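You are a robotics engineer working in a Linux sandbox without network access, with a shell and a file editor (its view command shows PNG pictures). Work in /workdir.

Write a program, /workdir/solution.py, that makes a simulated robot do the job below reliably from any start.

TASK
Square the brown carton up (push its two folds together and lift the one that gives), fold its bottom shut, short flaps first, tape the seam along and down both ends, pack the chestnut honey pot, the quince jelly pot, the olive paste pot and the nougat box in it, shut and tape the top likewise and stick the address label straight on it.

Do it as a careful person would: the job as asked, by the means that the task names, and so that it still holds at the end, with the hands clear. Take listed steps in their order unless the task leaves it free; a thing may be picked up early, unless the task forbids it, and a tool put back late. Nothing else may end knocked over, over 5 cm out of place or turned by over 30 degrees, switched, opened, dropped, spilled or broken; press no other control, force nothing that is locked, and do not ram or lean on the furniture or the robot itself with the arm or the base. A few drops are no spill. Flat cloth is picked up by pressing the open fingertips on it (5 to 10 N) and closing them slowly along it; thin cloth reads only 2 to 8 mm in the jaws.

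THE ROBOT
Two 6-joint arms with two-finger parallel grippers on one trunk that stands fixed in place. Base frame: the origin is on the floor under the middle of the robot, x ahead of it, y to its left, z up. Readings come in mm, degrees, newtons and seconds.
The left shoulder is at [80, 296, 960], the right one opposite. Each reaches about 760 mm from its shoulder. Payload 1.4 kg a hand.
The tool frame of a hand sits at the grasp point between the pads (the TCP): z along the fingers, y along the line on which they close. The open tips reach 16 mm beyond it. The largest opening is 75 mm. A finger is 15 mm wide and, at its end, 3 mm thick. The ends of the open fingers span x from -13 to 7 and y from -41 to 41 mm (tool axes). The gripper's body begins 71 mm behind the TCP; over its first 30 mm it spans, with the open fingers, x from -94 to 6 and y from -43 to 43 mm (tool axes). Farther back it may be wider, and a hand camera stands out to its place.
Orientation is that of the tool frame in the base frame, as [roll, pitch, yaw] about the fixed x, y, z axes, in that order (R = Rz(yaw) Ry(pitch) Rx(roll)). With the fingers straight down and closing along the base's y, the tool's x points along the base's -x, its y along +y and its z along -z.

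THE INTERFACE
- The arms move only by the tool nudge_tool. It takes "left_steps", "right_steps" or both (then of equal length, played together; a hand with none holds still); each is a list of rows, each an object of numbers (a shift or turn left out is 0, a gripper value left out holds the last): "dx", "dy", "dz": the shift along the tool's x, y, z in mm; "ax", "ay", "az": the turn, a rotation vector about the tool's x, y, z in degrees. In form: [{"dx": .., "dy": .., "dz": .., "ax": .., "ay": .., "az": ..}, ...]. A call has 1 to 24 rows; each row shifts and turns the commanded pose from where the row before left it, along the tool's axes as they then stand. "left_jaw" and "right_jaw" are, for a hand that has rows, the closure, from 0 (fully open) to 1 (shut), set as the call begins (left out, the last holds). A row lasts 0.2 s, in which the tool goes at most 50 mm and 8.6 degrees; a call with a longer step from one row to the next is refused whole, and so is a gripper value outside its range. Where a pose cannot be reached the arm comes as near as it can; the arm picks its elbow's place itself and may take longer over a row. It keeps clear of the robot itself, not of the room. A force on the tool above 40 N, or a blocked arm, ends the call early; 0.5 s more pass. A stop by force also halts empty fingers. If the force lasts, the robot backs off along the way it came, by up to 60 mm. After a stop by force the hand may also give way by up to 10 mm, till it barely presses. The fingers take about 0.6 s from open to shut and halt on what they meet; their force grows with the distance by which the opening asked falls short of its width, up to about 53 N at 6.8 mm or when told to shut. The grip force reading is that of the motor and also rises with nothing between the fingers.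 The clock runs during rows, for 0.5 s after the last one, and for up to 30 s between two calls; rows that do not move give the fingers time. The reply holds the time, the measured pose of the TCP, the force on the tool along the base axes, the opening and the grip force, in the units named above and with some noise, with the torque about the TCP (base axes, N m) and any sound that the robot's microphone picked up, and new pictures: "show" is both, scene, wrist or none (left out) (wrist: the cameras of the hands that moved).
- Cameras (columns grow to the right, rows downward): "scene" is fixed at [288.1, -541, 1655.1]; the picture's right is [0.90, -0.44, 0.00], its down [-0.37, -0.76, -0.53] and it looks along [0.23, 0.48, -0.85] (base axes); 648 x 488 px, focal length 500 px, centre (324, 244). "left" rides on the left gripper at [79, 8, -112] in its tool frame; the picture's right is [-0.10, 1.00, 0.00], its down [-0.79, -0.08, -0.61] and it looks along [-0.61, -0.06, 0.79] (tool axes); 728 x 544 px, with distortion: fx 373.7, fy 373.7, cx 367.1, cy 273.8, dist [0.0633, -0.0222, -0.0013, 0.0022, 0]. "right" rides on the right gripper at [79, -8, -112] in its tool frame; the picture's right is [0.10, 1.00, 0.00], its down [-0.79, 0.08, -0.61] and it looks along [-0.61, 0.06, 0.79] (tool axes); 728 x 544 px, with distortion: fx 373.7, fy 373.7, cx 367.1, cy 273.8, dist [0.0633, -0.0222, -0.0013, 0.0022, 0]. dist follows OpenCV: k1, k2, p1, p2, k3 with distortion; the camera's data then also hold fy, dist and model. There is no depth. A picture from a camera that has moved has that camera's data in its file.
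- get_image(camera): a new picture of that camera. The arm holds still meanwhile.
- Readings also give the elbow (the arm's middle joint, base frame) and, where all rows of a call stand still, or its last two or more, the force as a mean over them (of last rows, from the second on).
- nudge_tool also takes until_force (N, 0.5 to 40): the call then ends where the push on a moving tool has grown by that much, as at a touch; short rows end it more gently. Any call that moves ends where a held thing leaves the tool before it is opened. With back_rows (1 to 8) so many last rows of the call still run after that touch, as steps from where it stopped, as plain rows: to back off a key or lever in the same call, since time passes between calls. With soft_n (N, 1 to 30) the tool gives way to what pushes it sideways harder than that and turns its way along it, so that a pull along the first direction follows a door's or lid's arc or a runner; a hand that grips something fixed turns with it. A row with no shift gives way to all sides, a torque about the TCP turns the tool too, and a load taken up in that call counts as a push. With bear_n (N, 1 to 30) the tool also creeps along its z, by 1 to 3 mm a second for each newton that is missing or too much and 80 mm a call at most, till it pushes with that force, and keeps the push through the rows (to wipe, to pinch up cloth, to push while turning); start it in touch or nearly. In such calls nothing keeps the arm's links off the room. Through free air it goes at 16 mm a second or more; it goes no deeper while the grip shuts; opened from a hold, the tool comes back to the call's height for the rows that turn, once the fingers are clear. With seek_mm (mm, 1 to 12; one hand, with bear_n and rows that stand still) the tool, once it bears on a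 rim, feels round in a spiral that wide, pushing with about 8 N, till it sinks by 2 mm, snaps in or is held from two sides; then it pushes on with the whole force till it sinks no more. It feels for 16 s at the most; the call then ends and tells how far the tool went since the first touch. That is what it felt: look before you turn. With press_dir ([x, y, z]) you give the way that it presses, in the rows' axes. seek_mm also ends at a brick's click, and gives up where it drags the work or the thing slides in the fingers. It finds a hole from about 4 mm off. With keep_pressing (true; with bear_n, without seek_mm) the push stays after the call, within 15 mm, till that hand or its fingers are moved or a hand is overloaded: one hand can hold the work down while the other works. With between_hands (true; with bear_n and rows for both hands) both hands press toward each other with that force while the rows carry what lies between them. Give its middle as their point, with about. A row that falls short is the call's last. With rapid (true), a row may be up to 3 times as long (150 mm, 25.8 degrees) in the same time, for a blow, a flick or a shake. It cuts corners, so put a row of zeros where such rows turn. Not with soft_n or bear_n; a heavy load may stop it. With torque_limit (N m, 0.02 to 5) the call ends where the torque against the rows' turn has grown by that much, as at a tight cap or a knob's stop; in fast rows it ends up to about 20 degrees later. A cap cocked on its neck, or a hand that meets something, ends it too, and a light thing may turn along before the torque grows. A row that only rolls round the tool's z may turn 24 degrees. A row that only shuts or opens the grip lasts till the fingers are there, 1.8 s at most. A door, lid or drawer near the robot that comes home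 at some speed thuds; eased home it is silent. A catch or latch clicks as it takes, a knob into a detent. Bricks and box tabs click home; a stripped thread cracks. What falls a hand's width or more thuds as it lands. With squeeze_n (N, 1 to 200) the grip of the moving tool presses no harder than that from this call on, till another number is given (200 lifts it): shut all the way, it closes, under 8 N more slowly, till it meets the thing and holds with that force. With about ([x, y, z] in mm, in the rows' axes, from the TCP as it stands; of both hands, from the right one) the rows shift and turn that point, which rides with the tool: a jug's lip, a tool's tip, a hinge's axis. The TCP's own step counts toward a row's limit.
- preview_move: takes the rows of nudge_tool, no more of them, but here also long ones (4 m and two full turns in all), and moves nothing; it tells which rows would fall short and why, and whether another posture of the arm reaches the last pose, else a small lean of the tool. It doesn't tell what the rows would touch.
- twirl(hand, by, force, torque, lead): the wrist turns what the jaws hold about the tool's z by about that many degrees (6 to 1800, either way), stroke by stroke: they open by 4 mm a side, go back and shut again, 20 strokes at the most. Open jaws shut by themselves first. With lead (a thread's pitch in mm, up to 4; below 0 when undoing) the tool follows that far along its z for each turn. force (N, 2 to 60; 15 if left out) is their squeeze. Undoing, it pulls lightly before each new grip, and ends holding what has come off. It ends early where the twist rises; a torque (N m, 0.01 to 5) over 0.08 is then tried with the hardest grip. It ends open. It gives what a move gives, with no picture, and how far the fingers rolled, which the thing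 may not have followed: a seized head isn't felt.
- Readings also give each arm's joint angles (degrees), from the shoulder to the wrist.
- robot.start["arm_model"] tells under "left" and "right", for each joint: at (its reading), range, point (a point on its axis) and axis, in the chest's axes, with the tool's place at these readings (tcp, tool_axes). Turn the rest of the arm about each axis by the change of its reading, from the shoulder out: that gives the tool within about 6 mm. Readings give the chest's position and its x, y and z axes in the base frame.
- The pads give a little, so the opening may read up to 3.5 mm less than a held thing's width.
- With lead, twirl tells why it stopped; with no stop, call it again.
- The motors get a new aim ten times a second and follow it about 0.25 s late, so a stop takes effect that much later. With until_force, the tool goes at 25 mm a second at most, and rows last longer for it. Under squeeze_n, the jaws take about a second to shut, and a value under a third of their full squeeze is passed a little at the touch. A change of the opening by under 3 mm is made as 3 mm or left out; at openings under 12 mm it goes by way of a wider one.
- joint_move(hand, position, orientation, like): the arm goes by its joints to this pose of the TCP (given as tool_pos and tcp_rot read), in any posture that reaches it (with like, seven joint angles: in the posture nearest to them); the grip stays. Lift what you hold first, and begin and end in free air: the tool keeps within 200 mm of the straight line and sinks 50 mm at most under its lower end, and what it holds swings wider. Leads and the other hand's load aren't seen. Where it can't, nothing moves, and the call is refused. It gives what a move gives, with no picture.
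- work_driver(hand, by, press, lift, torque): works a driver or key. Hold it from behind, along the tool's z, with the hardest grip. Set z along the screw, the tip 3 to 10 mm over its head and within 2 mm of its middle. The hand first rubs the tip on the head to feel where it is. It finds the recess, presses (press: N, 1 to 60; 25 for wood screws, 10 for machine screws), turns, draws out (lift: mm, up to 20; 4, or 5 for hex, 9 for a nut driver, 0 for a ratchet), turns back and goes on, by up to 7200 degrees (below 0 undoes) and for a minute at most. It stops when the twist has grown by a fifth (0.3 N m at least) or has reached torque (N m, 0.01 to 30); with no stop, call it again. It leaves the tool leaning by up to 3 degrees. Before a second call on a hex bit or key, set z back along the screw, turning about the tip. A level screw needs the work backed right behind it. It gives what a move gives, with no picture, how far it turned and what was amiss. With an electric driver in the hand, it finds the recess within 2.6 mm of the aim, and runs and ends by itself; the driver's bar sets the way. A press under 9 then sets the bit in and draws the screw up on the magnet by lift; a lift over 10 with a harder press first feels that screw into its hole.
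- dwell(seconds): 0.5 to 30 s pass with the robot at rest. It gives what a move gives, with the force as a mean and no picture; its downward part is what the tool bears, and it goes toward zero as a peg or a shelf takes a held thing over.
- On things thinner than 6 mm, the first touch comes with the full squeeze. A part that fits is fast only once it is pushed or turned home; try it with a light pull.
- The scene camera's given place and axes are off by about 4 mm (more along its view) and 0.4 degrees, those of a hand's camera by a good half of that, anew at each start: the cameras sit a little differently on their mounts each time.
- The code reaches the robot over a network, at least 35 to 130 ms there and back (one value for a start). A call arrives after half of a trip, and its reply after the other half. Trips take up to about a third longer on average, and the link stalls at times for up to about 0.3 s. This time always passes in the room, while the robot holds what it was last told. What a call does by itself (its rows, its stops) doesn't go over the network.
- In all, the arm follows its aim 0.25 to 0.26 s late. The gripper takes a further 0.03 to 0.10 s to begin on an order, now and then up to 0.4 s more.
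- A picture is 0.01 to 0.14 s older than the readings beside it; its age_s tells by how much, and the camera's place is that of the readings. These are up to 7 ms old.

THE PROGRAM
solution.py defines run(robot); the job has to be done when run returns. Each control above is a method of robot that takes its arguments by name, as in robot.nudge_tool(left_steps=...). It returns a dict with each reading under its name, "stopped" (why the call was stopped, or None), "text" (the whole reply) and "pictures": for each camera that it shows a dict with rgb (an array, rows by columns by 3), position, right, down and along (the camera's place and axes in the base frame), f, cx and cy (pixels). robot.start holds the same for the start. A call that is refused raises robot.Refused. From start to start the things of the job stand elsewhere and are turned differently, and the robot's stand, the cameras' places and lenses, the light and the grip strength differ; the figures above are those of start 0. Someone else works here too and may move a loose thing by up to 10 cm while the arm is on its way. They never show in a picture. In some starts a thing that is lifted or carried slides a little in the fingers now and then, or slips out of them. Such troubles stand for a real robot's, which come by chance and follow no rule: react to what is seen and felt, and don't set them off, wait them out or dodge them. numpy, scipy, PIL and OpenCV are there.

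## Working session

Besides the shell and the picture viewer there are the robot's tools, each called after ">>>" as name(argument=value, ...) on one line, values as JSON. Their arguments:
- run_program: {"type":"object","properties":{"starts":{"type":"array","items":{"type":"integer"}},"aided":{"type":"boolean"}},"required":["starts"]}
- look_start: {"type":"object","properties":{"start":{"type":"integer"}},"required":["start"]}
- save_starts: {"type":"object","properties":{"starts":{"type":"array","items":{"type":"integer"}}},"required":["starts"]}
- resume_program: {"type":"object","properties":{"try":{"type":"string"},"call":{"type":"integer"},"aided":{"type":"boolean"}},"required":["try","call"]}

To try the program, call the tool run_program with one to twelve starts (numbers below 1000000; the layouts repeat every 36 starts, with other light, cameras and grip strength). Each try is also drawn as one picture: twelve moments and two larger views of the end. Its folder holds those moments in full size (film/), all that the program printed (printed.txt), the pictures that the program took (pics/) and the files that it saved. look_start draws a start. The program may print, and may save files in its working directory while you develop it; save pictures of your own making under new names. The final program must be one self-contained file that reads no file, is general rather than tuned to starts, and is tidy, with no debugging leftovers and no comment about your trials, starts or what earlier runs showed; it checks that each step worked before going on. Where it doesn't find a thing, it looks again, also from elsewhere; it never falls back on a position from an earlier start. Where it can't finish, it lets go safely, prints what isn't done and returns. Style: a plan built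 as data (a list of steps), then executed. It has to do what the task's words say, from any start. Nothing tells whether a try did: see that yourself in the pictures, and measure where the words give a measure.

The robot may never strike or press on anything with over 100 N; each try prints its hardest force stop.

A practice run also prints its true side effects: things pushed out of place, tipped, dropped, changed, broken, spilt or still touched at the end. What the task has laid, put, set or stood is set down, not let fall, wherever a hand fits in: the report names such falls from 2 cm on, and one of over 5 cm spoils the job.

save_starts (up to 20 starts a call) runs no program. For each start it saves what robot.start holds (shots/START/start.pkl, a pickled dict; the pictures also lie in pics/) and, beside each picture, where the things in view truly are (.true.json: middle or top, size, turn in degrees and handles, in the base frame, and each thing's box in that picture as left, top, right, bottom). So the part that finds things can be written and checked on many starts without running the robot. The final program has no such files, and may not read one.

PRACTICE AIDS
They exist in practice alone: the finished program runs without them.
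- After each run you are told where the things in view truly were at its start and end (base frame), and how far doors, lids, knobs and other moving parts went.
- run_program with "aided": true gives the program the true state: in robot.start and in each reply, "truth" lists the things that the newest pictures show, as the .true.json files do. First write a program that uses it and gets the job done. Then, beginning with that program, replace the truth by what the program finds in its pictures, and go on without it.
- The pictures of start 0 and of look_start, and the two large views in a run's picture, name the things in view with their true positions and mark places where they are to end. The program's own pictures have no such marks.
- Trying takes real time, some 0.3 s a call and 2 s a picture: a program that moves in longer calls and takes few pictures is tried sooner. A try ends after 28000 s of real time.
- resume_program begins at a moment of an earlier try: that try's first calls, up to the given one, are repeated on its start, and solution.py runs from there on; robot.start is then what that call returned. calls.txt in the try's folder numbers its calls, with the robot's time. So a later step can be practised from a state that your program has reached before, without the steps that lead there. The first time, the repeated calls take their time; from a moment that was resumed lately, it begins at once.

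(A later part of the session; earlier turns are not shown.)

```bash
cd /workdir; cat src/f_square.py
```

```text
    # ---- squaring up

    def low_ways(self, carton, heading, tilts, swings, points, width, count=2500):
        """Ways for the rear finger's end through points in the flat carton's axes; and their cost.

        The hand points down and along a heading. High above the table it may come to point a little otherwise.
        """
        random, points = self.rig.random, np.array(points, float)
        share = np.maximum(points[:, 2] - 65, 0) / 85
        tilt = random.uniform(*tilts[::2], (count, 1)) + share * random.uniform(0, 30, (count, 1))
        swing = random.uniform(*swings, (count, 1)) + share * random.uniform(-25, 25, (count, 1))
        flip = random.choice([-1, 1], (count, 1, 1))
        rotation = axes(spin(2, swing) @ heading * sin(tilt)[..., None] - cos(tilt)[..., None] * Z, y=flip * heading)
        ways = by_tip(place(flat_pose(*carton.spot), points), rotation, vec(-1, 0, 15) - (3 + width / 2) * flip * Y)
        return ways, np.abs(tilt[:, 0] - tilts[1]) + 20 * np.abs(swing).max(1) / np.abs(swings).max()

    def hook_way(self, carton, skip=()):
        """How one left finger gets under the edge of the upper layer's long flap and bends it up."""
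        bending = [(-48.5 - FLAP * cos(angle), 2 + FLAP * sin(angle)) for angle in (0, 8, 20, 34, 49)]
        points = [(x, -122, z) for x, z in [(-160, 40), (-141, 8), (-136, 0), *bending, (-145, 48)]]
        ways, cost = self.low_ways(carton, carton.ahead, (25, 38, 45), (-20, 20), points, HOOKING)
        return ways[self.rig.choose(LEFT, ways[:, [0, 1, -2]], cost, ['carton', 'other', *skip], HOOKING, [])]

    def pin_way(self, carton, skip=()):
        """How the left fingertips get under that flap onto the lower layer."""
        points = [(x, -80, z) for x, z in [(-152, 35), (-142, 12), (-114, 10), (-113, 1)]]
        ways, cost = self.low_ways(carton, carton.ahead, (25, 35, 42), (-25, 25), points, 0)
        sweep = block((-108, 130), (-270, 180), (75, 190), flat_pose(*carton.spot))
        return ways[self.rig.choose(LEFT, ways[:, :-1], cost, ['carton', 'other', *skip], 0, [sweep])]

    def push_way(self, carton, pin, skip=()):
        """How one right finger gets under the right fold, takes it up and over, and lets it come back."""
        def arc(angle, off=0):
            radius = WIDTH - min(angle, 90) / 12
            return -LENGTH / 2 - 1 - radius * cos(angle) - 5 * sin(angle) - off, radius * sin(angle)
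        there = [(-295, 40), (-281, 8), (-275, 0), *map(arc, (0, 6, 16, 30, 45, 60, 75, 90, 108))]
        points = [(-92, y, z) for y, z in there + [arc(85), arc(65, 15), arc(60, 60)]]
        ways, cost = self.low_ways(carton, carton.left, (25, 45, 55), (-50, 35), points, HOOKING)
        return ways[self.rig.choose(RIGHT, ways[:, [0, 1, 7, 11, -1]], cost, ['carton', *skip], HOOKING, [],
                                    other=self.rig[LEFT].reach(pin[-1])[0], apart=18)]

    def lead_finger(self, hand, way, pushes):
        """Leads the tip of the lower finger along a way, with a push at each frame but the first. Tells what it missed."""
        rig, missed = self.rig, []
        rig.travel(hand, way[0], jaws={hand: HOOKING}, margin=15)
        rig.guide(hand, TIP - np.sign(way[0, 2, 1]) * (HOOKING / 2 + TIP_HALF[1]) * Y)
        for target, push in zip(way[1:], pushes):
            missed.append(rig.glide({hand: target}, {hand: push})[hand][:3])
            HOOK(self, 'finger', hand, missed[-1])
        return np.array(missed)

    def slides(self):
        """The flat carton at moments on ways to where it has room to be squared up, the best way first."""
        carton, random, count = self.carton, self.rig.random, 3000
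        middle, frame = carton.frame[:3, 3] * (1, 1, 0), flat_pose(*carton.spot)
        wish = vec(max(460, self.front + 135), -140, 0)
        shifts = wish - middle + random.normal(0, (25, 55, 0), (count, 3))
        turns = wrap(random.normal(-15, 9, count) - carton.spot[2])
        shifts[0], turns[0] = 0, 0
        shares, lead = np.linspace(0, 1, 7), random.choice([0.3, 1, 3], (count, 1))
        moves = pose(middle + shifts[:, None] * np.minimum(shares * np.maximum(lead, 1), 1)[..., None],
                     spin(2, turns[:, None] * np.minimum(shares / np.minimum(lead, 1), 1))) @ pose(-middle)

        def corners(x, y, some):
            return block(x, y, (0, 0), frame).corners()[::2] @ np.swapaxes(some[..., :3, :3], -1, -2) + some[..., None, :3, 3]
        tight = self.room_around(corners((-131, 131), (-274, 114), moves), (12, 0, 12, 12))
        ends = corners((-131, 131), (-300, 150), moves[:, -1])
        pin, push, wrist = (moves[:, -1] @ frame @ (x, y, 0, 1) for x, y in ((-135, -80), (-92, -285), (-220, -122)))
        cost = (0.15 * norm(middle + shifts - wish) + 25 * (turns != 0)
                + 10 * (tight - tight[:, :1]).max(1) + self.room_around(ends, (0, 0, 15, 15))
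                + 2 * np.maximum([self.front - pin[:, 0], 265 - push[:, 0], 215 - wrist[:, 0],
                                  norm(wrist[:, :2] - shoulder_axis(LEFT)[:2]) - 535], 0).sum(0))
        self.cost = np.sort(cost)[0]
        return [[carton.moved(move) for move in moves[k]] for k in np.argsort(cost)[np.arange(15) ** 2]]

    def plan_squaring(self):
        def tried(path):
            self.hook_way(path[-1], GOODS)
            self.push_way(path[-1], self.pin_way(path[-1], GOODS), GOODS)
            self.upending(squared(path[-1]), ['other', *GOODS])
            return path
        return first_possible(tried, self.slides())

    def slide(self, path):
        """Both hands' fingertips draw the flat carton over the table."""
        rig, ways, other, count = self.rig, {}, None, 2000
        for hand, span in ((LEFT, (-45, 90)), (RIGHT, (-255, -160))):
            rotation, lean = self.leaning(count)
            spots = rig.random.uniform((-40, span[0], 11), (40, span[1], 11), (count, 3))
            way = np.stack([touching(place(flat_pose(*state.spot), spots), Z, rotation) for state in path[:1] + path], 1)
            way[:, 0] = shifted(way[:, 0], 45 * Z)
            ways[hand] = self.pick(hand, path[:1] + path, (way, lean), 0, ['other'] * (other is None), other)
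            other = rig[hand].reach(ways[hand])[0]
        for hand, way in ways.items():
            rig.travel(hand, way[0], jaws={hand: 0}, margin=15)
            rig.guide(hand, TIP)
        for k, force in [(1, 0), *((k, 7) for k in range(1, len(path) + 1)), (-1, 0)]:
            rig.glide({hand: way[k] for hand, way in ways.items()}, dict.fromkeys(HANDS, -force * Z), step=8)
        rig.glide({hand: shifted(way[-1], 50 * Z) for hand, way in ways.items()}, step=12)
        self.keep(path[-1])

    def find_flat_carton(self, hand):
        """Looks at the flat carton anew. Tells how far it lay from where it was thought to be."""
        rig, was = self.rig, self.carton
        views = [rig.picture('scene')]
        for sight in (-Z, vec(.5, 0, -1), vec(0, .5 * SIDE[hand], -1)):
            views += filter(None, [rig.look(hand, place(was.frame, (-60 * SIDE[hand], 0, -40)), sight, 320)])
            for guess in (was.spot, spot_flat_carton(views)):
                if guess is not None:
                    if cos(guess[2] - was.spot[2]) < 0:
                        guess = half_turned(guess)
                    self.fit = Fit(flat_shape, guess, (15, 15, 5), views, 24, {'card': self.screens('carton', 'leaflet')})
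                    if self.fit.quality > 0.6 and self.fit.matched > 40:
                        self.keep(was.changed(spot=self.fit.values, opened=FLAT))
                        return norm(self.carton.rim() - was.rim()).max()
        raise Trouble('the flat carton is not to be seen')

    def lay_out(self):
        """Takes the goods out of the way and draws the flat carton to where both hands can work on it."""
        for _ in range(4):
            path = self.plan_squaring()
            stays = norm(path[-1].spot - path[0].spot) < 1
            print('slide', path[0].spot, path[-1].spot, round(self.cost))
            self.make_room([state.rim() for state in path]
                           + [block((-200, 131), (-300, 140), (0, 0), flat_pose(*path[-1].spot)).corners()])
            if self.find_flat_carton(LEFT) < 15:
                if stays:
                    return
                error = flat_pose(*self.carton.spot) @ inverse(flat_pose(*path[0].spot))
                self.rig.park(RIGHT)
                self.slide([state.moved(error) for state in path])
                if self.find_flat_carton(LEFT) < 20:
                    return

    def bare_lower_layer(self):
        """The left hand bends a flap of the upper layer up, while the right one keeps the carton from sliding."""
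        rig, carton, count = self.rig, self.carton, 2000
        way = self.hook_way(carton)
        rotation, lean = self.leaning(count)
        spots = place(flat_pose(*carton.spot), rig.random.uniform((0, -170, 11), (80, -90, 11), (count, 3)))
        holds = np.stack([touching(spots + height * Z, Z, rotation) for height in (45, 0)], 1)
        hold = holds[rig.choose(RIGHT, holds, lean, ['carton'], 0, [], other=rig.joints(LEFT, way[-2:-1]), apart=45)]
        rig.travel(LEFT, way[0], jaws={LEFT: HOOKING}, margin=15)
        rig.travel(RIGHT, hold[0], jaws={RIGHT: 0}, margin=15)
        self.press(RIGHT, hold, 10)
        pushes = [ahead * carton.ahead + up * Z for ahead, up in ((0, 0), (0, -1), (4, 0), (5, 5), (5, 5), (5, 4), (6, 3), (0, 0))]
        for _ in range(ATTEMPTS):
            if (self.lead_finger(LEFT, way, pushes)[3:5] @ carton.ahead).mean() > -11:
                break
        self.keep(carton.folded(BOTTOM, {BACK: RAISED}))
        self.lift_off(RIGHT)

    def square_up(self):
        """The left hand holds the lower layer fast while the right one pushes the folds together and lifts its own."""
        rig = self.rig
        if self.find_flat_carton(LEFT) > 15 or self.troubled:
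            self.lay_out()
        rig.park(RIGHT)
        self.bare_lower_layer()
        pin = self.pin_way(self.carton)
        rig.travel(LEFT, pin[0], jaws={LEFT: 0}, margin=10, hold=3)
        self.press(LEFT, pin[1:], 12)
        self.find_flat_carton(RIGHT)
        HOOK(self, 'pinned')
        way, left = self.push_way(self.carton, pin), self.carton.left
        self.lead_finger(RIGHT, way, [ahead * left + up * Z for ahead, up in (
            (0, 0), (0, -1), (6, 0), (8, 3), (8, 2), (8, 2), (8, 1), (6, 0), (4, 0), (4, 0), (4, 0))])
        HOOK(self, 'raised')
        rig.robot.dwell(seconds=4)
        rig.glide({RIGHT: way[-3:]}, step=10)
        for target in pin[::-1]:
            rig.glide({LEFT: target})
        self.keep(squared(self.carton))
        rig.park(LEFT)
        self.find_carton([RIGHT], shear=14, flaps=(3, 3, 8, 3))
        if self.carton.opened < 35:
            self.keep(self.carton.changed(opened=FLAT))
            raise Trouble('the carton has stayed flat')

    def upending(self, carton, skip=()):
        """How the right hand stands the tube on its top flaps by the raised flap, and bends that straight again.

        Also tells how the tube then stands.
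        """
        def tried(angle):
            goal = Carton((0, 0, yaw_of(-FAR) + angle), carton.opened + 14, 90, carton.flaps)
            goal = goal.moved(pose(np.r_[self.bench - goal.frame[:2, 3], 0]))
            states = [carton, carton, carton.changed(lift=60), goal.changed(lift=40),
                      *self.folding(BOTTOM, {BACK: 0}, {BACK: -8}, start=goal)[1:]]
            return self.pick(RIGHT, states, self.pinches(states, BOTTOM, BACK), 16, skip), states[-1]
        return first_possible(tried, (6, 15, -5))

    def stand_on_head(self):
        rig, carton = self.rig, self.carton
        way, standing = self.upending(carton)
        self.pinch(RIGHT, way)
        rig.move({RIGHT: way[2]}, step=10)
        rig[RIGHT].load = carton.balls(way[1])
        del rig.things['carton']
        rig.travel(RIGHT, way[3], step=22, twist=6, margin=15)
        rig.move({RIGHT: way[4]}, step=6)
        rig[RIGHT].load = NO_LOAD
        self.keep(standing)
        rig.move({RIGHT: way[5:]}, step=7, twist=3.5)
        self.let_go(RIGHT, 30)
        self.find_carton([RIGHT], shear=8, flaps=(3, 3, 8, 3))

    def push_past_square(self, angle, share):
        """The right hand holds its end of the standing tube; the left one pushes the opposite fold on toward it.

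        The end walls turn by a share of the angle's change, the long walls by the rest.
        """
        rig, carton, (left, right, _, near) = self.rig, self.carton, self.sides()

        def at(opened, middle):
            sheared = carton.changed(opened=opened).folded(BOTTOM, {right: 0})
            return sheared.placed(middle, left, spin(2, share * (opened - 90)) @ SEAM)
        moves, far = table_moves(np.r_[self.bench, 0], 110, 10)
        tight = self.room_around(at(angle, self.bench).rim() + moves[:, None, :3, 3], (25, 25, 30, 25))
        middle = self.bench + moves[np.argmin(far + 5 * tight), :2, 3]
        stages = np.linspace(np.r_[carton.opened, carton.frame[:2, 3]], np.r_[angle, middle], 6)[1:]
        states = [carton] * 2 + [at(stage[0], stage[1:]) for stage in stages] + [at(88, self.bench)]
        holding = self.pick(RIGHT, states, self.pinches(states, BOTTOM, right), 16, ['other'])
        pushing = self.pick(LEFT, states, self.clasps(states, near, (-85, 0, 25)), other=rig.joints(RIGHT, holding))
        self.pinch(RIGHT, holding)
        rig.travel(LEFT, pushing[0], jaws={LEFT: 0}, margin=15)
        rig.move({LEFT: pushing[1:-1], RIGHT: holding[1:-1]}, step=7, twist=3.5, hold=20)
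        HOOK(self, 'past')
        rig.move({LEFT: pushing[-1], RIGHT: holding[-1]}, step=7, twist=3.5)
        self.keep(states[-1])
        self.let_go(RIGHT, 30)
        rig.park(LEFT)
        self.find_carton([RIGHT], shear=8, flaps=4)

    def set_square(self):
        for angle in (138, 150, 155):
            if self.carton.opened < 78:
                first_possible(lambda how: self.push_past_square(*how),
                               [(angle - less, share) for less in (0, 15) for share in (0.4, 0.6, 0.2)])
        if abs(self.carton.opened - 90) > 16:
            raise Trouble('the tube does not stay square')
```

```bash
cd /workdir; cat src/c_rig.py
```

```text
# ---------------------------------------------------------------- the robot

ARM_SPREAD = vec(.7, .7, .7, 2, 2, 2.5, 8, 5, 4, .3, .3, 2.5, 2, 3.5, .25, .25, .25)
SCENE_SPREAD = vec(3, 3, 4, .3, .3, .3)
NO_LOAD = np.zeros((0, 4))
MAY_TOUCH = np.repeat([24, 24, 14, 8, 3, 3, 0, 0, 0, 0], 2)


class Arm:
    """What is known of one arm. Its errors: joint zeros, shift and tilt of its base, shift and turn of its camera."""

    def __init__(self, hand, start):
        self.hand, self.load, self.taken_at = hand, NO_LOAD, None
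        self.note(start)
        self.aim = self.read
        self.given_mount = inverse(self.read) @ camera_frame(start['pictures'][hand])
        self.calibrate(np.zeros(len(ARM_SPREAD)))

    def unpack(self, errors):
        shoulder = shoulder_axis(self.hand)
        base = pose(shoulder + errors[6:9], turn([errors[9], errors[10] - 0.85, 0])) @ pose(-shoulder)
        return errors[:6], base, nudged(self.given_mount, errors[11:])

    def calibrate(self, errors):
        self.errors = errors
        self.offset, self.base, self.mount = self.unpack(errors)

    def note(self, reply):
        rotation = Rotation.from_euler('xyz', reply[self.hand + '_tcp_rot'], degrees=True).as_matrix()
        self.read = pose(reply[self.hand + '_tool_pos'], rotation)
        self.width, self.force = reply[self.hand + '_width'], np.array(reply[self.hand + '_wrist_force'])

    def angles(self, read):
        """True joint angles at a tool frame as the robot reads it."""
        q = solve(self.hand, read)[0] + self.offset
        return q + sag(q)

    def reading(self, q):
        return forward(self.hand, q - sag(q - sag(q)) - self.offset)

    def forward(self, q):
        return self.base @ forward(self.hand, q)

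    def camera(self, q_read, errors):
        offset, base, mount = self.unpack(errors)
        return base @ forward(self.hand, q_read + offset + sag(q_read + offset)) @ mount

    @property
    def q(self):
        return self.angles(self.read)

    @property
    def q_goal(self):
        return self.angles(self.aim)

    @property
    def tool(self):
        return self.forward(self.q)

    @property
    def goal(self):
        return self.forward(self.q_goal)

    @property
    def lag(self):
        return self.goal[:3, 3] - self.tool[:3, 3]

    def balls(self, q=None, width=None):
        riding = [body_balls(self.hand), self.load, finger_balls(self.width if width is None else width)]
        middles, radii = arm_balls(self.hand, self.q if q is None else q, np.vstack(riding))
        return place(self.base, middles), radii

    def reach(self, frames):
        """True joint angles for tool frames, and the room that the joints have left."""
        q, room = solve(self.hand, inverse(self.base) @ frames)
        return q, np.minimum(room, np.minimum(q - self.offset - LIMITS[:, 0], LIMITS[:, 1] - q + self.offset).min(-1))


def row_between(a, b):
    step = inverse(a) @ b
    numbers = np.r_[step[:3, 3], turn_of(step[:3, :3])]
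    return {key: round(float(n), 4) for key, n in zip(('dx', 'dy', 'dz', 'ax', 'ay', 'az'), numbers)}


class Rig:
    """Moves the arms, takes pictures and keeps the blocks that stand for the things around."""

    def __init__(self, robot):
        self.robot, self.random = robot, np.random.default_rng(0)
        self.arms = {hand: Arm(hand, robot.start) for hand in HANDS}
        self.casts = {name: colour_cast(picture['rgb']) for name, picture in robot.start['pictures'].items()}
        self.scene_error = np.zeros(6)
        self.things, self.heard = {}, []

    def __getitem__(self, hand):
        return self.arms[hand]

    # ---- seeing

    def picture(self, camera):
        view = View(camera, self.robot.get_image(camera=camera)['pictures'][camera], self.casts[camera])
        if camera in HANDS:
            arm = self[camera]
            view.q = solve(camera, view.read @ inverse(arm.given_mount))[0]
            view.hidden |= view.outline(own_hand_parts(arm.width), arm.mount, grow=8)
        view.frame = self.camera_pose(view)
        for hand in HANDS:
            if hand != camera:
                view.hide_balls(*self[hand].balls())
        view.hidden |= view.outline([box.corners() for box in TRUNK[:1]], grow=2) * (view.frame[0, 3] < 400)
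        return view

    def camera_pose(self, view, errors=None):
        """A camera's true frame, given the errors of the left arm, the right arm and the scene camera."""
        errors = np.r_[self[LEFT].errors, self[RIGHT].errors, self.scene_error] if errors is None else errors
        if view.q is None:
            return nudged(view.read, errors[-6:])
        return self[view.camera].camera(view.q, errors[:-6].reshape(2, -1)[HANDS.index(view.camera)])

    # ---- keeping clear

    @contextmanager
    def keeping_free(self, room):
        """For a while, ways keep out of this room too."""
        self.things['free'] = room
        try:
            yield
        finally:
            del self.things['free']

    def clearance(self, hand, q, skip=(), width=None, work=None, other=None, apart=8.0):
        """Least distance from an arm at q (..., 6) to the things, the table, the trunk and the other arm.

        work: blocks that the fingertips may touch; then they may touch the table too.
        """
        middles, radii = self[hand].balls(q, width)
        gap = middles[..., 2] - TABLE
        if work is not None:
            for box in work:
                gap = np.minimum(gap, box.distance(middles))
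            gap[..., -len(MAY_TOUCH):] += MAY_TOUCH
        for name, boxes in [('trunk', TRUNK), *self.things.items()]:
            if name not in skip:
                for box in boxes:
                    gap = np.minimum(gap, box.distance(middles))
        if 'other' not in skip:
            theirs, their_radii = self[LEFT if hand == RIGHT else RIGHT].balls(other)
            square = ((middles ** 2).sum(-1)[..., None] + (theirs ** 2).sum(-1)[..., None, :]
                      - 2 * middles @ np.swapaxes(theirs, -1, -2))
            gap = np.minimum(gap, (np.sqrt(np.maximum(square, 0)) - their_radii).min(-1) - apart)
        own = norm(middles[..., 10:, None, :] - middles[..., None, :3, :]) - radii[:3]
        base = norm(middles[..., 10:, :] - shoulder_axis(hand) + 20 * Z) - 70
        gap[..., 10:] = np.minimum(gap[..., 10:], np.minimum(own.min(-1), base))
        load = slice(-len(MAY_TOUCH) - len(self[hand].load), -len(MAY_TOUCH))
        forearm = norm(middles[..., load, None, :] - middles[..., None, 3:10, :]) - radii[3:10]
        gap[..., load] = np.minimum(gap[..., load], forearm.min(-1))
        return (gap - radii).min(-1)

    def choose(self, hand, ways, cost, skip=(), width=None, work=None, margin=15.0, **others):
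        """Of many ways (n, k, 4, 4) to do a thing, the cheapest that the hand can follow in the clear: its index."""
        q, room = self[hand].reach(ways)
        room = room.min(1)
        cost = cost + 3 * np.maximum(14 - room, 0) + 0.5 * np.maximum(np.abs(q[..., 4] - 90).max(1) - 50, 0)
        jumps = (np.abs(np.diff(q, axis=1)).max(-1) > 100) & (norm(np.diff(ways[..., :3, 3], axis=1)) < 80)
        order = np.argsort(cost)
        order = order[((room > 5) & ~jumps.any(1))[order]][:1500]
        best, least = None, np.inf
        for part in np.array_split(order, len(order) // 30 + 1):
            if not len(part) or cost[part[0]] > least:
                break
            gap = self.clearance(hand, q[part], skip, width, work, **others).min(1)
            total = np.where(gap < 4, np.inf, cost[part] + 3 * np.maximum(margin - gap, 0))
            if total.min() < least:
                best, least = part[total.argmin()], total.min()
                self.chosen = vec(room[best], gap[total.argmin()], least)
        if best is None:
            raise NoRoom(f'the {hand} hand has no room at {ways[0, 0, :3, 3].round()}')
        return best

    def joint_line(self, hand, a, b, step, twist):
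        """Joint angles along the line from a (left out) to b, so close that each is one row's way."""
        frames = forward(hand, np.linspace(a, b, 9))
        shift = norm(np.diff(frames[:, :3, 3], axis=0)).max()
        angle = norm(turn_of(np.swapaxes(frames[:-1, :3, :3], 1, 2) @ frames[1:, :3, :3])).max()
        return np.linspace(a, b, max(1, int(np.ceil(8 * max(shift / step, angle / twist)))) + 1)[1:]

    def route(self, hand, goal, margin=22.0, skip=(), tries=250):
        """Joint angles of waypoints on a clear way to the goal; None if no way is found."""
        arm = self[hand]
        ends = np.array([arm.q_goal, goal])
        tight = np.minimum(self.clearance(hand, ends, skip) - 2, margin)

        def clear(a, b):
            line = self.joint_line(hand, a, b, 15, 5)
            away = np.abs(line[:, None] - ends).max(-1)
            need = np.minimum(margin, (tight + np.maximum(away - 2, 0) * 0.8).min(-1))
            return (self.clearance(hand, line, skip) >= need).all()

        def shortcut(points):
            kept = [0]
            while kept[-1] < len(points) - 1:
                kept.append(next(k for k in range(len(points) - 1, kept[-1], -1)
                                 if k == kept[-1] + 1 or clear(points[kept[-1]], points[k])))
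            return [points[k] for k in kept[1:]]
        if clear(*ends):
            return [goal]
        trees = [[[end]] for end in ends]
        for attempt in range(tries):
            side = attempt % 2
            branch = trees[side][self.random.integers(len(trees[side])) if attempt > 7 else 0]
            tool = arm.forward(branch[-1])
            back = self.random.uniform(20, 130) * unit(Z * self.random.uniform(0, 2) - tool[:3, 2]
                                                       + self.random.normal(0, 0.6, 3) * (attempt > 1))
            point, room = arm.reach(shifted(tool, back))
            if room < 2 or attempt % 6 > 3:
                point = branch[-1] + self.random.uniform(0, 0.5) * (HOME - branch[-1]) + self.random.normal(0, 9, 6)
                point = np.clip(point, LIMITS[:, 0] + 8, LIMITS[:, 1] - 8)
            if clear(branch[-1], point):
                trees[side].append(branch + [point])
                for far in sorted(trees[1 - side], key=lambda b: norm(b[-1] - point))[:3]:
                    if clear(point, far[-1]):
                        halves = (trees[0][-1], far) if side == 0 else (far, trees[1][-1])
                        return shortcut(halves[0] + halves[1][::-1])
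        return None

    # ---- moving

    def synchronise(self, hand):
        """Makes the commanded pose known by asking for the pose where the hand is."""
        arm = self[hand]
        arm.aim = arm.read
        angles = Rotation.from_matrix(arm.aim[:3, :3]).as_euler('xyz', degrees=True)
        with suppress(self.robot.Refused):
            arm.note(self.robot.joint_move(hand=hand, position=arm.aim[:3, 3].tolist(), orientation=angles.tolist(),
                                           like=np.insert(solve(hand, arm.aim)[0], 2, 0).tolist()))

    def play(self, rows, jaws=None, hold=0, **options):
        """Runs the arms through true joint angles, a row each."""
        aims = {hand: [self[hand].reading(q) for q in line] for hand, line in rows.items()}
        if any(aims.values()):
            aims = self.side_by_side(aims, {hand: self[hand].aim for hand in aims}, 48, 8.5)
        aims = {hand: [self[hand].aim, *frames] for hand, frames in aims.items()}
        aims = {hand: frames + frames[-1:] * hold for hand, frames in aims.items()}
        count = len(next(iter(aims.values()))) - 1
        for first in range(0, count, 24):
            arguments = dict(options)
            for hand, frames in aims.items():
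                part = frames[first:first + 25]
                arguments[hand + '_steps'] = [row_between(a, b) for a, b in zip(part, part[1:])]
                if jaws and hand in jaws:
                    arguments[hand + '_jaw'] = float(np.clip(1 - jaws[hand] / 75, 0, 1))
            reply = self.robot.nudge_tool(**arguments)
            for arm in self.arms.values():
                arm.note(reply)
            self.reply = reply
            self.heard += [word for line in reply['text'].splitlines() if line.startswith('heard:')
                           for word in line[6:].replace(',', ' ').split()]
            for hand, frames in aims.items():
                self[hand].aim = self[hand].read if reply['stopped'] else frames[min(first + 24, count)]
            if reply['stopped']:
                raise Stopped(reply['stopped'])
            if 'out of reach' in reply['text']:
                for hand in aims:
                    self.synchronise(hand)
                raise Stopped('an arm has fallen short')

    def side_by_side(self, ways, starts, step, twist, least=1):
        """For each hand as many tool frames, a row apart, on straight lines through the frames of its way."""
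        ways = {hand: [starts[hand]] + list(np.reshape(way, (-1, 4, 4))) for hand, way in ways.items()}
        frames = {hand: [] for hand in ways}
        for k in range(1, len(next(iter(ways.values())))):
            count = max(least * (k == 1), *(len(between(way[k - 1], way[k], step, twist)) for way in ways.values()))
            for hand, way in ways.items():
                change = change_between(way[k - 1], way[k])
                frames[hand] += [nudged(way[k - 1], change * n / count) for n in range(1, count + 1)]
        return {hand: np.array(line) for hand, line in frames.items()}

    def joints(self, hand, frames):
        q, room = self[hand].reach(frames)
        if room.min() < 0:
            raise Trouble(f'the {hand} hand does not reach {frames[room.argmin()][:3, 3].round()}')
        return q

    def move(self, ways, step=20.0, twist=6.0, **options):
        """Moves hands in straight lines through tool frames, side by side; each hand has as many."""
        frames = self.side_by_side(ways, {hand: self[hand].goal for hand in ways}, step, twist)
        self.play({hand: self.joints(hand, line) for hand, line in frames.items()}, **options)

    def shift(self, hand, by, **options):
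        self.move({hand: shifted(self[hand].goal, by)}, **options)

    def back_off(self, hand, distance):
        """Draws a hand back along its fingers, as far as it reaches."""
        frames = self[hand].goal @ pose(np.outer(np.linspace(0, -distance, 12), Z))
        self.move({hand: frames[np.cumprod(self[hand].reach(frames[1:])[1] > 0).sum()]})

    def grip(self, hand, width, hold=3, **options):
        self.play({hand: []}, jaws={hand: width}, hold=hold, **options)

    def travel(self, hand, target, step=36.0, twist=8.0, margin=22.0, skip=(), **options):
        """Takes a hand to a tool frame or to joint angles, around what is in the way."""
        arm = self[hand]
        goal, room = (target, 0) if np.ndim(target) == 1 else arm.reach(target)
        if room < 0:
            raise Trouble(f'the {hand} hand does not reach {target[:3, 3].round()}')
        points = self.route(hand, goal, margin, skip) or self.route(hand, goal, margin / 3, skip, 800)
        if points is None:
            raise Trouble(f'no clear way for the {hand} hand')
        points = [arm.q_goal] + points
        self.play({hand: np.vstack([self.joint_line(hand, a, b, step, twist) for a, b in zip(points, points[1:])])}, **options)

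    def settle(self, targets, within=1.5, rounds=2):
        """Takes out what is left between where the hands are and where they should be."""
        for _ in range(rounds):
            errors = {hand: change_between(self[hand].tool, target) for hand, target in targets.items()}
            if all(norm(e[:3]) < within and norm(e[3:]) < within / 2 for e in errors.values()):
                break
            limit = vec(8, 8, 8, 2.5, 2.5, 2.5)
            self.move({hand: nudged(self[hand].goal, np.clip(0.8 * e, -limit, limit)) for hand, e in errors.items()})

    def guide(self, hand, point):
        """Begins to lead a point of the tool closely, from where it is now; see glide."""
        arm = self[hand]
        arm.point, arm.led, arm.bias, arm.slack, arm.push = point, arm.tool, arm.q_goal - arm.q, np.zeros(6), np.zeros(3)

    def glide(self, ways, forces=(), step=5.0, twist=3.0, **options):
        """Leads guided hands through tool frames, while they come to push with forces.

        The soft joints are led ahead by what the force and their friction take; what is still missed
        is learnt for the next stretch. Tells by how much each hand is off in the end.
        """
        forces = {hand: np.asarray(dict(forces).get(hand, 0 * Z), float) for hand in ways}
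        rows, missed = {}, {}
        for hand, frames in self.side_by_side(ways, {hand: self[hand].led for hand in ways}, step, twist, 3).items():
            arm, line = self[hand], self.joints(hand, np.concatenate([[self[hand].led], frames]))
            rows[hand] = []
            for share, before, q in zip(np.linspace(0, 1, len(line))[1:], line, line[1:]):
                arm.slack = np.clip(arm.slack + 2 * (q - before), -STICK, STICK)
                push = arm.push + (forces[hand] - arm.push) * share
                rows[hand].append(q + arm.bias + arm.slack + GIVE * (push @ rates(hand, q, arm.point)[:3]))
            arm.led, arm.push = frames[-1], forces[hand]
        self.play(rows, **options)
        for hand, force in forces.items():
            arm, weights = self[hand], vec(1, 1, 1, 3, 3, 3)
            missed[hand] = change_between(arm.tool @ pose(arm.point), arm.led @ pose(arm.point))
            free = missed[hand] - np.r_[force * (force @ missed[hand][:3]) / max(force @ force, 1e-6), 0, 0, 0]
            slopes = rates(hand, arm.q, arm.point) * weights[:, None]
            change = np.linalg.solve(slopes.T @ slopes + 0.5 * np.eye(6), slopes.T @ (free * weights))
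            arm.bias = arm.bias + 0.7 * np.clip(change, -2.5, 2.5)
        return missed

    def touch(self, ways, farthest, step=2.5):
        """Moves hands on along directions, in steps, until they no longer follow. Tells which ones touched."""
        went, touched = {hand: [self[hand].tool[:3, 3] @ way] for hand, way in ways.items()}, []
        for _ in range(int(farthest / step) + 1):
            going = [hand for hand in ways if hand not in touched]
            if going:
                self.move({hand: shifted(self[hand].goal, ways[hand] * step) for hand in going})
            for hand in going:
                went[hand].append(self[hand].tool[:3, 3] @ ways[hand])
                if len(went[hand]) > 2 and went[hand][-1] - went[hand][-3] < 0.7 * step and self[hand].lag @ ways[hand] > 5:
                    touched.append(hand)
        return touched

    def look(self, hand, target, direction=-Z, distance=350.0, roll=None, pixel=(367, 150), margin=30.0, firm=1.0):
        """A picture of the target from a clear place, as near as can be to the given line of sight."""
        arm, count = self[hand], 2500
        sight = unit(unit(direction) + self.random.normal(0, 1, (count, 3)) * self.random.uniform(0, 0.5, (count, 1)))
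        far = distance * self.random.uniform(0.8, 1.3, count)
        own_sight = arm.mount[:3, :3] @ vec((pixel[0] - 367) / 374, (pixel[1] - 274) / 374, 1)
        rotation = axes(sight, self.random.normal(0, 1, (count, 3))) @ axes(own_sight, X).T
        q, room = arm.reach(pose(target - sight * far[:, None] - rotation @ arm.mount[:3, 3], rotation))
        cost = firm * np.degrees(np.arccos(np.clip(sight @ unit(direction), -1, 1))) + 40 * np.abs(np.log(far / distance))
        cost += 0.04 * np.abs(q - arm.q).sum(1) if roll is None else 0.3 * np.abs(q[:, 5] - roll)
        order = [k for k in np.argsort(cost) if room[k] > 6 and 25 < q[k, 4] < 155][:150]
        free = [k for k, gap in zip(order, self.clearance(hand, q[order])) if gap > margin] if order else []
        for k in free[:4]:
            if self.route(hand, q[k], tries=60) is not None:
                self.travel(hand, q[k], hold=2)
                return self.picture(hand)
        return None

    def tour(self, hand, target, count):
        """Pictures of the target from postures that differ as much as can be."""
        arm, views = self[hand], []
        q = self.random.uniform([-60, -30, 20, -70, 35, -110], [100, 90, 165, 80, 145, 110], (120000, 6))
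        camera = arm.forward(q) @ arm.mount
        seen = np.einsum('nij,ni->nj', camera[:, :3, :3], target - camera[:, :3, 3])
        across, down = (seen[:, :2] / np.maximum(seen[:, 2:], 1)).T
        steep = camera[:, 2, 3] - target[2] > 0.6 * norm(seen)
        q = q[steep & (seen[:, 2] > 220) & (norm(seen) < 520) & (np.abs(across) < 0.3) & (np.abs(down + 0.27) < 0.15)]
        q = q[self.clearance(hand, q) > 28]
        picked = list(q[:1])
        while 0 < len(picked) < min(count, len(q)):
            picked.append(q[norm((q[:, None] - picked) * vec(1, 1.3, 1.3, 1, .8, .5)).min(1).argmax()])
        while picked:
            goal = picked.pop(int(norm(picked - arm.q).argmin()))
            if self.route(hand, goal, tries=60) is not None:
                self.travel(hand, goal, hold=2)
                views.append(self.picture(hand))
        return views

    def park(self, hand, **options):
        self.travel(hand, HOME, **options)


HOME = vec(-25, -15, 110, 72, 90, 0)
```

```bash
cd /workdir; cat src/g_flaps.py src/h_goods.py
```

```text
    # ---- the flaps

    def sides(self):
        """The walls at the seam's left and right end, the far one and the near one."""
        return [self.carton.wall_toward(way) for way in (SEAM, -SEAM, FAR, -FAR)]

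    def folding(self, end, *stages, start=None):
        """The carton at moments on its way through stages of flap angles; the first moment comes twice."""
        states = [start or self.carton] * 2
        for goals in stages:
            start = states[-1].flaps[end]
            count = int(max(abs(goal - start[wall]) for wall, goal in goals.items()) / 14) + 1
            states += [states[-1].folded(end, {wall: start[wall] + k / count * (goal - start[wall])
                                               for wall, goal in goals.items()}) for k in range(1, count + 1)]
        return states

    def pinches(self, states, end, wall, corner=None, count=4000):
        """Ways for a hand to pinch a flap and go with it, beginning clear of it; and their cost.

        It is taken at its free edge, or at the corner that lies toward a direction.
        """
        random, flaps = self.rig.random, [state.flap(end, wall) for state in states]
        along, slant = random.uniform(-1, 1, count) * (flaps[0].half[0] - 20), random.uniform(-62, 62, count)
        depth, cost = np.full(count, 20.0), 0.1 * np.abs(slant)
        if corner is not None:
            sign, depth = np.sign(flaps[0].frame[:3, 0] @ corner), random.uniform(16, 30, count)
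            along, slant = sign * (flaps[0].half[0] - random.uniform(14, 24, count)), sign * (65 + slant / 3)
        rotation = spin(1, slant) @ DOWN @ spin(2, random.choice([0, 180], count))
        grips = pose(np.outer(along, X) + np.outer(FLAP / 2 - depth, Z), rotation)
        ways = np.array([flap.frame for flap in flaps]) @ grips[:, None]
        ways[:, 0] = ways[:, 0] @ pose(-52 * Z)
        return ways, cost

    def pinch(self, hand, way):
        if not 1.2 < self.grasp(hand, way[0], way[1], 32, 30) < 6:
            raise Trouble('the flap is not in the fingers')

    def pushes(self, states, end, wall, outs, sideways, toward, width=0.0, count=4000):
        """Ways for a fingertip to follow a flap, beginning clear of it; and their cost.

        The tip slips from outs[0] to outs[1] from the hinge, at a place in the range sideways, counted from
        the flap's middle toward a direction. Of open fingers, the outer one pushes and both end level.
        """
        random, outward = self.rig.random, states[0].outward(wall)
        side = np.cross(Z, outward) * np.sign(np.cross(Z, outward) @ toward)
        angles = np.array([state.flaps[end, wall] for state in states])
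        share = (angles - angles[0]) / (angles[-1] - angles[0])
        points, normals = map(np.array, zip(*[state.on_flap(end, wall, out) for state, out
                                              in zip(states, outs[0] + share * (outs[1] - outs[0]))]))
        points[0] += 12 * normals[0] + 30 * Z
        points[1] += 6 * normals[1]
        points = points + random.uniform(*sideways, (count, 1, 1)) * side
        first = random.uniform(-15, 55, count)
        last = np.zeros(count) if width else random.uniform(-25, 55, count)
        lean = (first[:, None] + np.outer(last - first, share))[..., None]
        slant = random.uniform(-50, 50, (count, 1, 1)) + random.uniform(-25, 25, (count, 1, 1)) * (1 - share[:, None])
        pointing = -(outward * sin(lean) + Z * cos(lean)) * cos(slant) + side * sin(slant)
        if width:
            flip = random.choice([-1, 1], (count, 1, 1))
            rotation = axes(pointing, y=outward * flip)
            points = points - rotation[..., 1] * flip * (width / 2 + TIP_HALF[1])
        else:
            rotation = axes(pointing, random.normal(0, 1, (count, 1, 3)) * (1, 1, 0))
        return touching(points, normals, rotation), 0.2 * np.abs(first - 25) + 0.1 * np.abs(slant[:, -1, 0])

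    def bend(self, states, end, walls, corner=None):
        """Each hand pinches the flap of its wall and takes it through the carton's states; they keep hold."""
        rig, ways, other = self.rig, {}, None
        for hand, wall in walls.items():
            skip = ['other'] * (other is None and len(walls) > 1)
            ways[hand] = self.pick(hand, states, self.pinches(states, end, wall, corner), 16, skip, other)
            other = rig[hand].reach(ways[hand])[0]
        for hand, way in ways.items():
            self.pinch(hand, way)
        rig.move({hand: way[2:-1] for hand, way in ways.items()}, step=7, twist=3.5, hold=15)
        rig.settle({hand: way[-2] for hand, way in ways.items()})
        rig.move({hand: way[-1] for hand, way in ways.items()}, step=7, twist=3.5)
        self.keep(states[-1])

    def lean_flap(self, end, wall):
        """The right hand leans a short flap in and keeps hold; it pulls the carton square and into place meanwhile."""
        carton = self.carton
        square = carton.opened_to(135 - carton.opened / 2, (wall + 2) % 4)
        states = [carton, carton, square] + [square.folded(end, {wall: angle})
                                             for angle in np.linspace(carton.flaps[end, wall], 52, 6)[1:]]
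        there = states[-1].changed(opened=90).placed(self.bench, self.sides()[0], SEAM)
        self.bend(states + [there, there.folded(end, {wall: 30})], end, {RIGHT: wall})

    def span_flaps(self, end, carton, skip=()):
        """How the right hand's open fingers push the right short flap down and come to rest on both."""
        _, right, far, _ = self.sides()
        states = self.folding(end, {right: 97}, start=carton)
        with self.rig.keeping_free([carton.folded(end, {far: angle}).flap(end, far) for angle in (20, 40, 60, 80)]):
            return states, self.pick(RIGHT, states, self.pushes(states, end, right, (63, 72), (15, 55), -FAR, 75), 75, skip)

    def lean_left_flap(self, end):
        if self.carton.flaps[end, self.sides()[0]] < 18:
            self.lean_flap(end, self.sides()[0])
            self.let_go(RIGHT)
            self.find_carton([RIGHT], shear=4, flaps=3)

    def fold_short_flaps(self, end):
        """Folds both short flaps down and leans the far long one over them, which keeps them there."""
        rig, (left, right, far, near) = self.rig, self.sides()
        if self.carton.flaps[end, right] < 18:
            self.lean_flap(end, right)
            self.find_carton([LEFT], shear=3, flaps=3, reach=30)
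        else:
            self.bring_to(self.bench)
            self.keep(self.carton.folded(end, {left: 25, right: 25}))
        HOOK(self, 'locked')
        states = self.folding(end, {left: 101})
        later = rig.joints(RIGHT, self.span_flaps(end, states[-1], ['other'])[1])
        with rig.keeping_free([Balls(*rig[RIGHT].balls(later[[0, 2, 4, -1]], 75))]):
            way = self.pick(LEFT, states, self.pushes(states, end, left, (64, 58), (-55, 55), FAR))
        self.follow({LEFT: way}, {LEFT: 0}, states[-1])
        self.release(RIGHT)
        self.find_carton([RIGHT], shear=2, flaps=4, reach=30)
        HOOK(self, 'shortL')
        states, way = self.span_flaps(end, self.carton)
        self.follow({RIGHT: way}, {RIGHT: 75}, states[-1])
        rig.back_off(LEFT, 40)
        self.keep(self.carton.folded(end, {left: 95}))
        HOOK(self, 'shorts')
        try:
            self.lean_long_flap(end, far)
        finally:
            rig.move({RIGHT: way[-2::-1]}, step=14)
        self.keep(self.carton.folded(end, {left: 86, right: 86}))
        rig.park(RIGHT)
        self.let_go(LEFT)
        self.find_carton([LEFT], shear=2, flaps=4)
        if self.carton.flaps[end, far] < 22:
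            raise Trouble('the long flap does not stay over the short ones')

    def fold_long_flaps(self, end):
        far, near = self.sides()[2:]
        self.bring_to(self.bench)
        if self.carton.flaps[end, near] < 22:
            self.lean_long_flap(end, near)
            self.let_go(LEFT)
            self.find_carton([LEFT], shear=2, flaps=4)
        HOOK(self, 'long')
        self.crease(end)
        if self.carton.flaps[end, [far, near]].min() < 38:
            raise Trouble('the long flaps spring back too far')

    def lean_long_flap(self, end, wall):
        """The left hand takes a long flap by its corner, bends it as far as there is room and keeps hold."""
        def bend(angle):
            states = self.folding(end, {wall: angle}) + [self.carton.folded(end, {wall: 0.6 * angle})]
            self.bend(states, end, {LEFT: wall}, SEAM)
        first_possible(bend, (70, 63, 57, 52, 47))

    def crease(self, end):
        """Presses both leaning long flaps right down, from opposite sides, so that they spring back less."""
        rig, (far, near) = self.rig, self.sides()[2:]
        states = self.folding(end, {far: 89, near: 89})
        top = pose(self.carton.frame[:3, 3] + HINGE[FRONT] * Z, axes(Z, SEAM))
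        rig.grip(LEFT, 0)
        with rig.keeping_free([block((-300, -30), (-200, 200), (100, 400), top)]):
            left = self.pick(LEFT, states, self.pushes(states, end, far, (65, 60), (0, 15), SEAM), skip=['other'])
        right = self.pick(RIGHT, states, self.pushes(states, end, near, (65, 60), (-15, 0), SEAM),
                          other=rig[LEFT].reach(left)[0])
        self.follow({LEFT: left, RIGHT: right}, {LEFT: 0, RIGHT: 0}, self.carton.folded(end, {far: 48, near: 48}))
        rig.robot.dwell(seconds=8)
        rig.move({LEFT: left[-2::-1], RIGHT: right[-2::-1]}, step=14)
        rig.park(LEFT)
        self.find_carton([RIGHT], shear=1, flaps=4, reach=30)

    # ---- turning over

    def clasps(self, path, wall, spot, count=3000):
        """Ways for shut fingertips to press on a wall and go with the carton, beginning and ending clear; and their cost.

        The spot is given in the carton's axes, from the wall's middle. The hand may tip less than the carton,
        which then swings on the fingertips by its own weight.
        """
        random, frames = self.rig.random, np.array([state.boxes()[wall].frame for state in path])
        own_axes = frames[0, :3, :3].T @ path[0].frame[:3, :3]
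        around, slant, lag = random.uniform((0, 25, 0), (360, 72, 0.7), (count, 1, 3)).T[..., None].swapaxes(1, 2)
        rotation = axes((X * cos(around) + Z * sin(around)) * sin(slant) + Y * cos(slant), random.normal(0, 1, (count, 1, 3)))
        rotation = spin(1, own_axes[1, 0] * lag[..., 0] * [path[0].tipped - state.tipped for state in path]) @ rotation
        grips = touching(own_axes @ spot - CARD / 2 * Y, -Y, rotation)
        grips[:, [0, -1]] = shifted(grips[:, [0, -1]], -22 * Y)
        return frames @ grips, (0.3 * np.abs(slant - 45) + 40 * lag).ravel()

    def tip_over(self, goal, spot, lift=14.0):
        """Takes the carton between both hands' fingertips and sets it down as the goal shows it."""
        rig, start = self.rig, self.carton
        change = np.r_[goal.spot[:2] - start.spot[:2], wrap(goal.spot[2] - start.spot[2])]
        path = [start] * 2 + [start.changed(spot=start.spot + change * k, lift=lift,
                                            tipped=start.tipped + k * (goal.tipped - start.tipped))
                              for k in np.linspace(0, 1, 7)] + [goal] * 2
        walls = dict(zip(HANDS, self.sides()))
        ways = {hand: self.pick(hand, path, self.clasps(path, wall, spot), 0, ['other']) for hand, wall in walls.items()}
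        for hand, way in ways.items():
            rig.travel(hand, way[0], jaws={hand: 0}, margin=15)
            rig.guide(hand, TIP)
        for k, force in [(0, 0), (1, 0), (1, 3), *((k, 12) for k in range(1, len(path) - 1)), (-2, 0), (-1, 0)]:
            off = rig.glide({hand: way[k] for hand, way in ways.items()},
                            {hand: -force * path[k].outward(wall) for hand, wall in walls.items()})
            HOOK(self, k, off)
        self.keep(goal)
        self.find_carton([RIGHT], shear=1, flaps=3)

    def bring_to(self, middle):
        """Slides the carton to a place, with its seam the usual way, unless it stands so."""
        goal = self.carton.placed(middle, self.sides()[0], SEAM)
        if norm(goal.rim() - self.carton.rim()).max() > 45:
            self.tip_over(goal, (0, 0, 0), 0)

    def turn_upright(self):
        self.make_room()
        left = self.sides()[0]
        for tipped, middle, spot in ((0, self.bench, (0, 60, 22)), (-90, self.packing, (0, -10, 32))):
            if self.carton.tipped > tipped:
                self.tip_over(self.carton.changed(tipped=tipped).placed(middle, left, SEAM), spot)

    def swing_short_flaps(self, angle, rest, middle):
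        """Both hands bend the short top flaps to an angle, from which they spring back, and draw the carton to a place."""
        left, right = self.sides()[:2]
        states = self.folding(TOP, {left: angle, right: angle}) + [self.carton.folded(TOP, {left: rest, right: rest})]
        self.bend(states + [states[-1].placed(middle, left, SEAM)] * 2, TOP, {LEFT: left, RIGHT: right})
        for hand in HANDS:
            self.let_go(hand)
        self.rig.park(LEFT)
        self.find_carton([RIGHT], shear=0.3, flaps=5)

    def raise_short_flaps(self):
        for name in GOODS:
            self.rig.things.pop(name, None)
        first_possible(lambda angle: self.swing_short_flaps(angle, 0.55 * angle - 12, self.bench), (18, 10, 3))

    def open_out(self):
        self.swing_short_flaps(-52, -28, self.packing)
        self.rig.park(RIGHT)

    # ---- the goods

    def spot(self, name, views, about, reach):
        return spot_good(name, views, about, reach, self.screens(name, 'leaflet', 'unknown'))

    def find_good(self, name, views=()):
        """Looks for a good where it stood, then farther around and from more places. Tells how far it has gone."""
        rig, (was,) = self.rig, self.rig.things[name]
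        views, middle = [rig.picture('scene'), *views], was.frame[:3, 3]
        found = self.spot(name, views, middle, 12) if len(views) > 1 else None
        if found is None:
            self.views = [view for sight in (-Z, vec(.8, -.2, -1)) if (view := rig.look(LEFT, middle, sight, 380))]
            self.views.append(rig.picture('scene'))
            found = self.search(name, lambda seen: self.spot(name, seen, middle, 50 * len(seen)))
        rig.things[name] = [found]
        return norm(found.corners()[:, None] - was.corners()).min(1).max()

    def work_area(self):
        return [block((-130, 135), (-100, 140), (0, 0), pose(np.r_[middle, 0], axes(Z, SEAM))).corners()
                for middle in (self.bench, self.packing)]

    def set_aside(self, name, outlines=()):
        """Stands a good where the left hand gets at it with ease, clear of these outlines and of the work."""
        rig, count = self.rig, 4000
        spots = rig.random.uniform((max(self.front + 50, 250), 50, 0), (600, self.side - 45, 0), (count, 1, 3))
        room = np.min([apart(spots, outline) for outline in [*outlines, *self.work_area()]], 0)
        others = np.min([apart(spots, corners) for corners in self.screens(name, 'carton', 'gun')], 0)
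        away, yaws = (spots[:, 0] - shoulder_axis(LEFT))[:, :2], rig.random.uniform(-180, 180, count)
        cost = (np.maximum(110 - room, 0) ** 2 / 40 + np.maximum(75 - others, 0) ** 2 / 15
                + 0.1 * np.abs(norm(away) - 370) + 0.2 * np.abs(wrap(yaws, 180)) * (name == NOUGAT))
        targets = pose(spots[:, 0], spin(2, yaw_of(away.T) + yaws)) @ good_at(name, 0, 0).frame
        self.carry(name, targets, cost, [95 * Z, 30 * Z, 5 * Z, -1 * Z])
        print('aside', name, rig.things[name][0].frame[:2, 3])

    def make_room(self, outlines=()):
        """Sets aside the goods that stand in these outlines or where the carton is to be worked on."""
        for _ in range(8):
            names = [name for name in self.loose for outline in [*outlines, *self.work_area()]
                     if apart(self.rig.things[name][0].corners(), outline) < 18]
            if not names:
                return
            first_possible(lambda name: self.set_aside(name, outlines), list(dict.fromkeys(names + self.loose)))

    def reach_for(self, name, targets, cost, descent):
        """Brings the left hand over a good. Gives its way from there to the best of the targets, its grip and that target."""
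        rig, count = self.rig, len(targets)
        for _ in range(4):
            (body,), tilt = rig.things[name], rig.random.uniform(-45, 45, count)
            grips = pose((body.half[2] - 14) * Z, DOWN @ spin(1, tilt))
            turns = rig.random.choice([0, 180], count) if name == NOUGAT else rig.random.uniform(0, 360, count)
            starts = body.frame @ pose(rotation=spin(2, turns)) @ grips
            lean = np.minimum(-28 - tilt, 0)
            ends = [shifted(targets @ grips, by) @ pose(rotation=spin(1, lean * ramp(by[2], 70, 190))) for by in descent]
            ways = np.stack([shifted(starts, 70 * Z), starts] + ends, 1)
            k = rig.choose(LEFT, ways, cost + 0.1 * np.abs(tilt), [name], 2 * body.half[1] + 6)
            way = ways[k]
            print(name, rig.chosen, tilt[k], way[1, :3, 2] * 100, way[-1, :3, 2] * 100)
            rig.travel(LEFT, way[0], jaws={LEFT: 75}, margin=15, hold=2)
            gone = self.find_good(name, [rig.picture(LEFT)])
            print('gone', gone)
            if gone < 12:
                change = change_between(body.frame, rig.things[name][0].frame)
                twist = wrap(change[5], 180) * (name == NOUGAT) * Z
                way[:2] = shifted(turned(way[:2], twist, body.frame[:3, 3]), change[:3])
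                return way, grips[k], targets[k]
        raise Trouble(f'the {name} does not stay where it is seen')

    def carry(self, name, targets, cost, descent):
        """Takes a good and stands it at one of the targets, coming down through the given offsets."""
        rig, (way, grip, target) = self.rig, self.reach_for(name, targets, cost, descent)
        (body,) = rig.things[name]
        width = 2 * body.half[1]
        if abs(self.grasp(LEFT, way[0], way[1], width + 20, 10 if name == NOUGAT else 25) - width + 2) > 4:
            raise Trouble(f'the {name} is not in the fingers')
        rig[LEFT].load = type(body)(inverse(grip), 2 * body.half).balls(16)
        rig.move({LEFT: way[0]}, step=12)
        HOOK(self, 'lifted')
        rig.travel(LEFT, way[2], step=28, twist=7, margin=18, skip=[name])
        rig.guide(LEFT, 0 * Z)
        for frame in way[2:]:
            off = rig.glide({LEFT: frame}, step=12)
        print('off', off[LEFT])
        HOOK(self, 'down', off)
        rig[LEFT].load, rig.things[name] = NO_LOAD, [type(body)(target, 2 * body.half)]
        rig.grip(LEFT, width + 9, hold=4)
        rig.glide({LEFT: way[-3:1:-1]}, step=16)

    def pack(self, name):
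        random, carton, count = self.rig.random, self.carton, 4000
        along = carton.outward(self.sides()[0])
        across, (u, v) = np.cross(along, Z), SLOTS[name]
        spot, slide = carton.frame[:3, 3] + u * along + v * across, along * 16 * (name != NOUGAT)
        yaws = yaw_of(-along) + random.uniform(-1, 1, count) * (6 if name == NOUGAT else 16)
        targets = good_at(name, *spot[:2], 0, TABLE + 6).frame @ pose(rotation=spin(2, yaws))
        descent = [(25 - u) * along - v * across + 195 * Z, slide + 100 * Z, slide + 50 * Z, slide + 6 * Z, 0 * Z]
        try:
            self.carry(name, targets, 0, descent)
        except NoRoom:
            first_possible(self.set_aside, self.loose)
            self.carry(name, targets, 0, descent)
        self.loose.remove(name)
```

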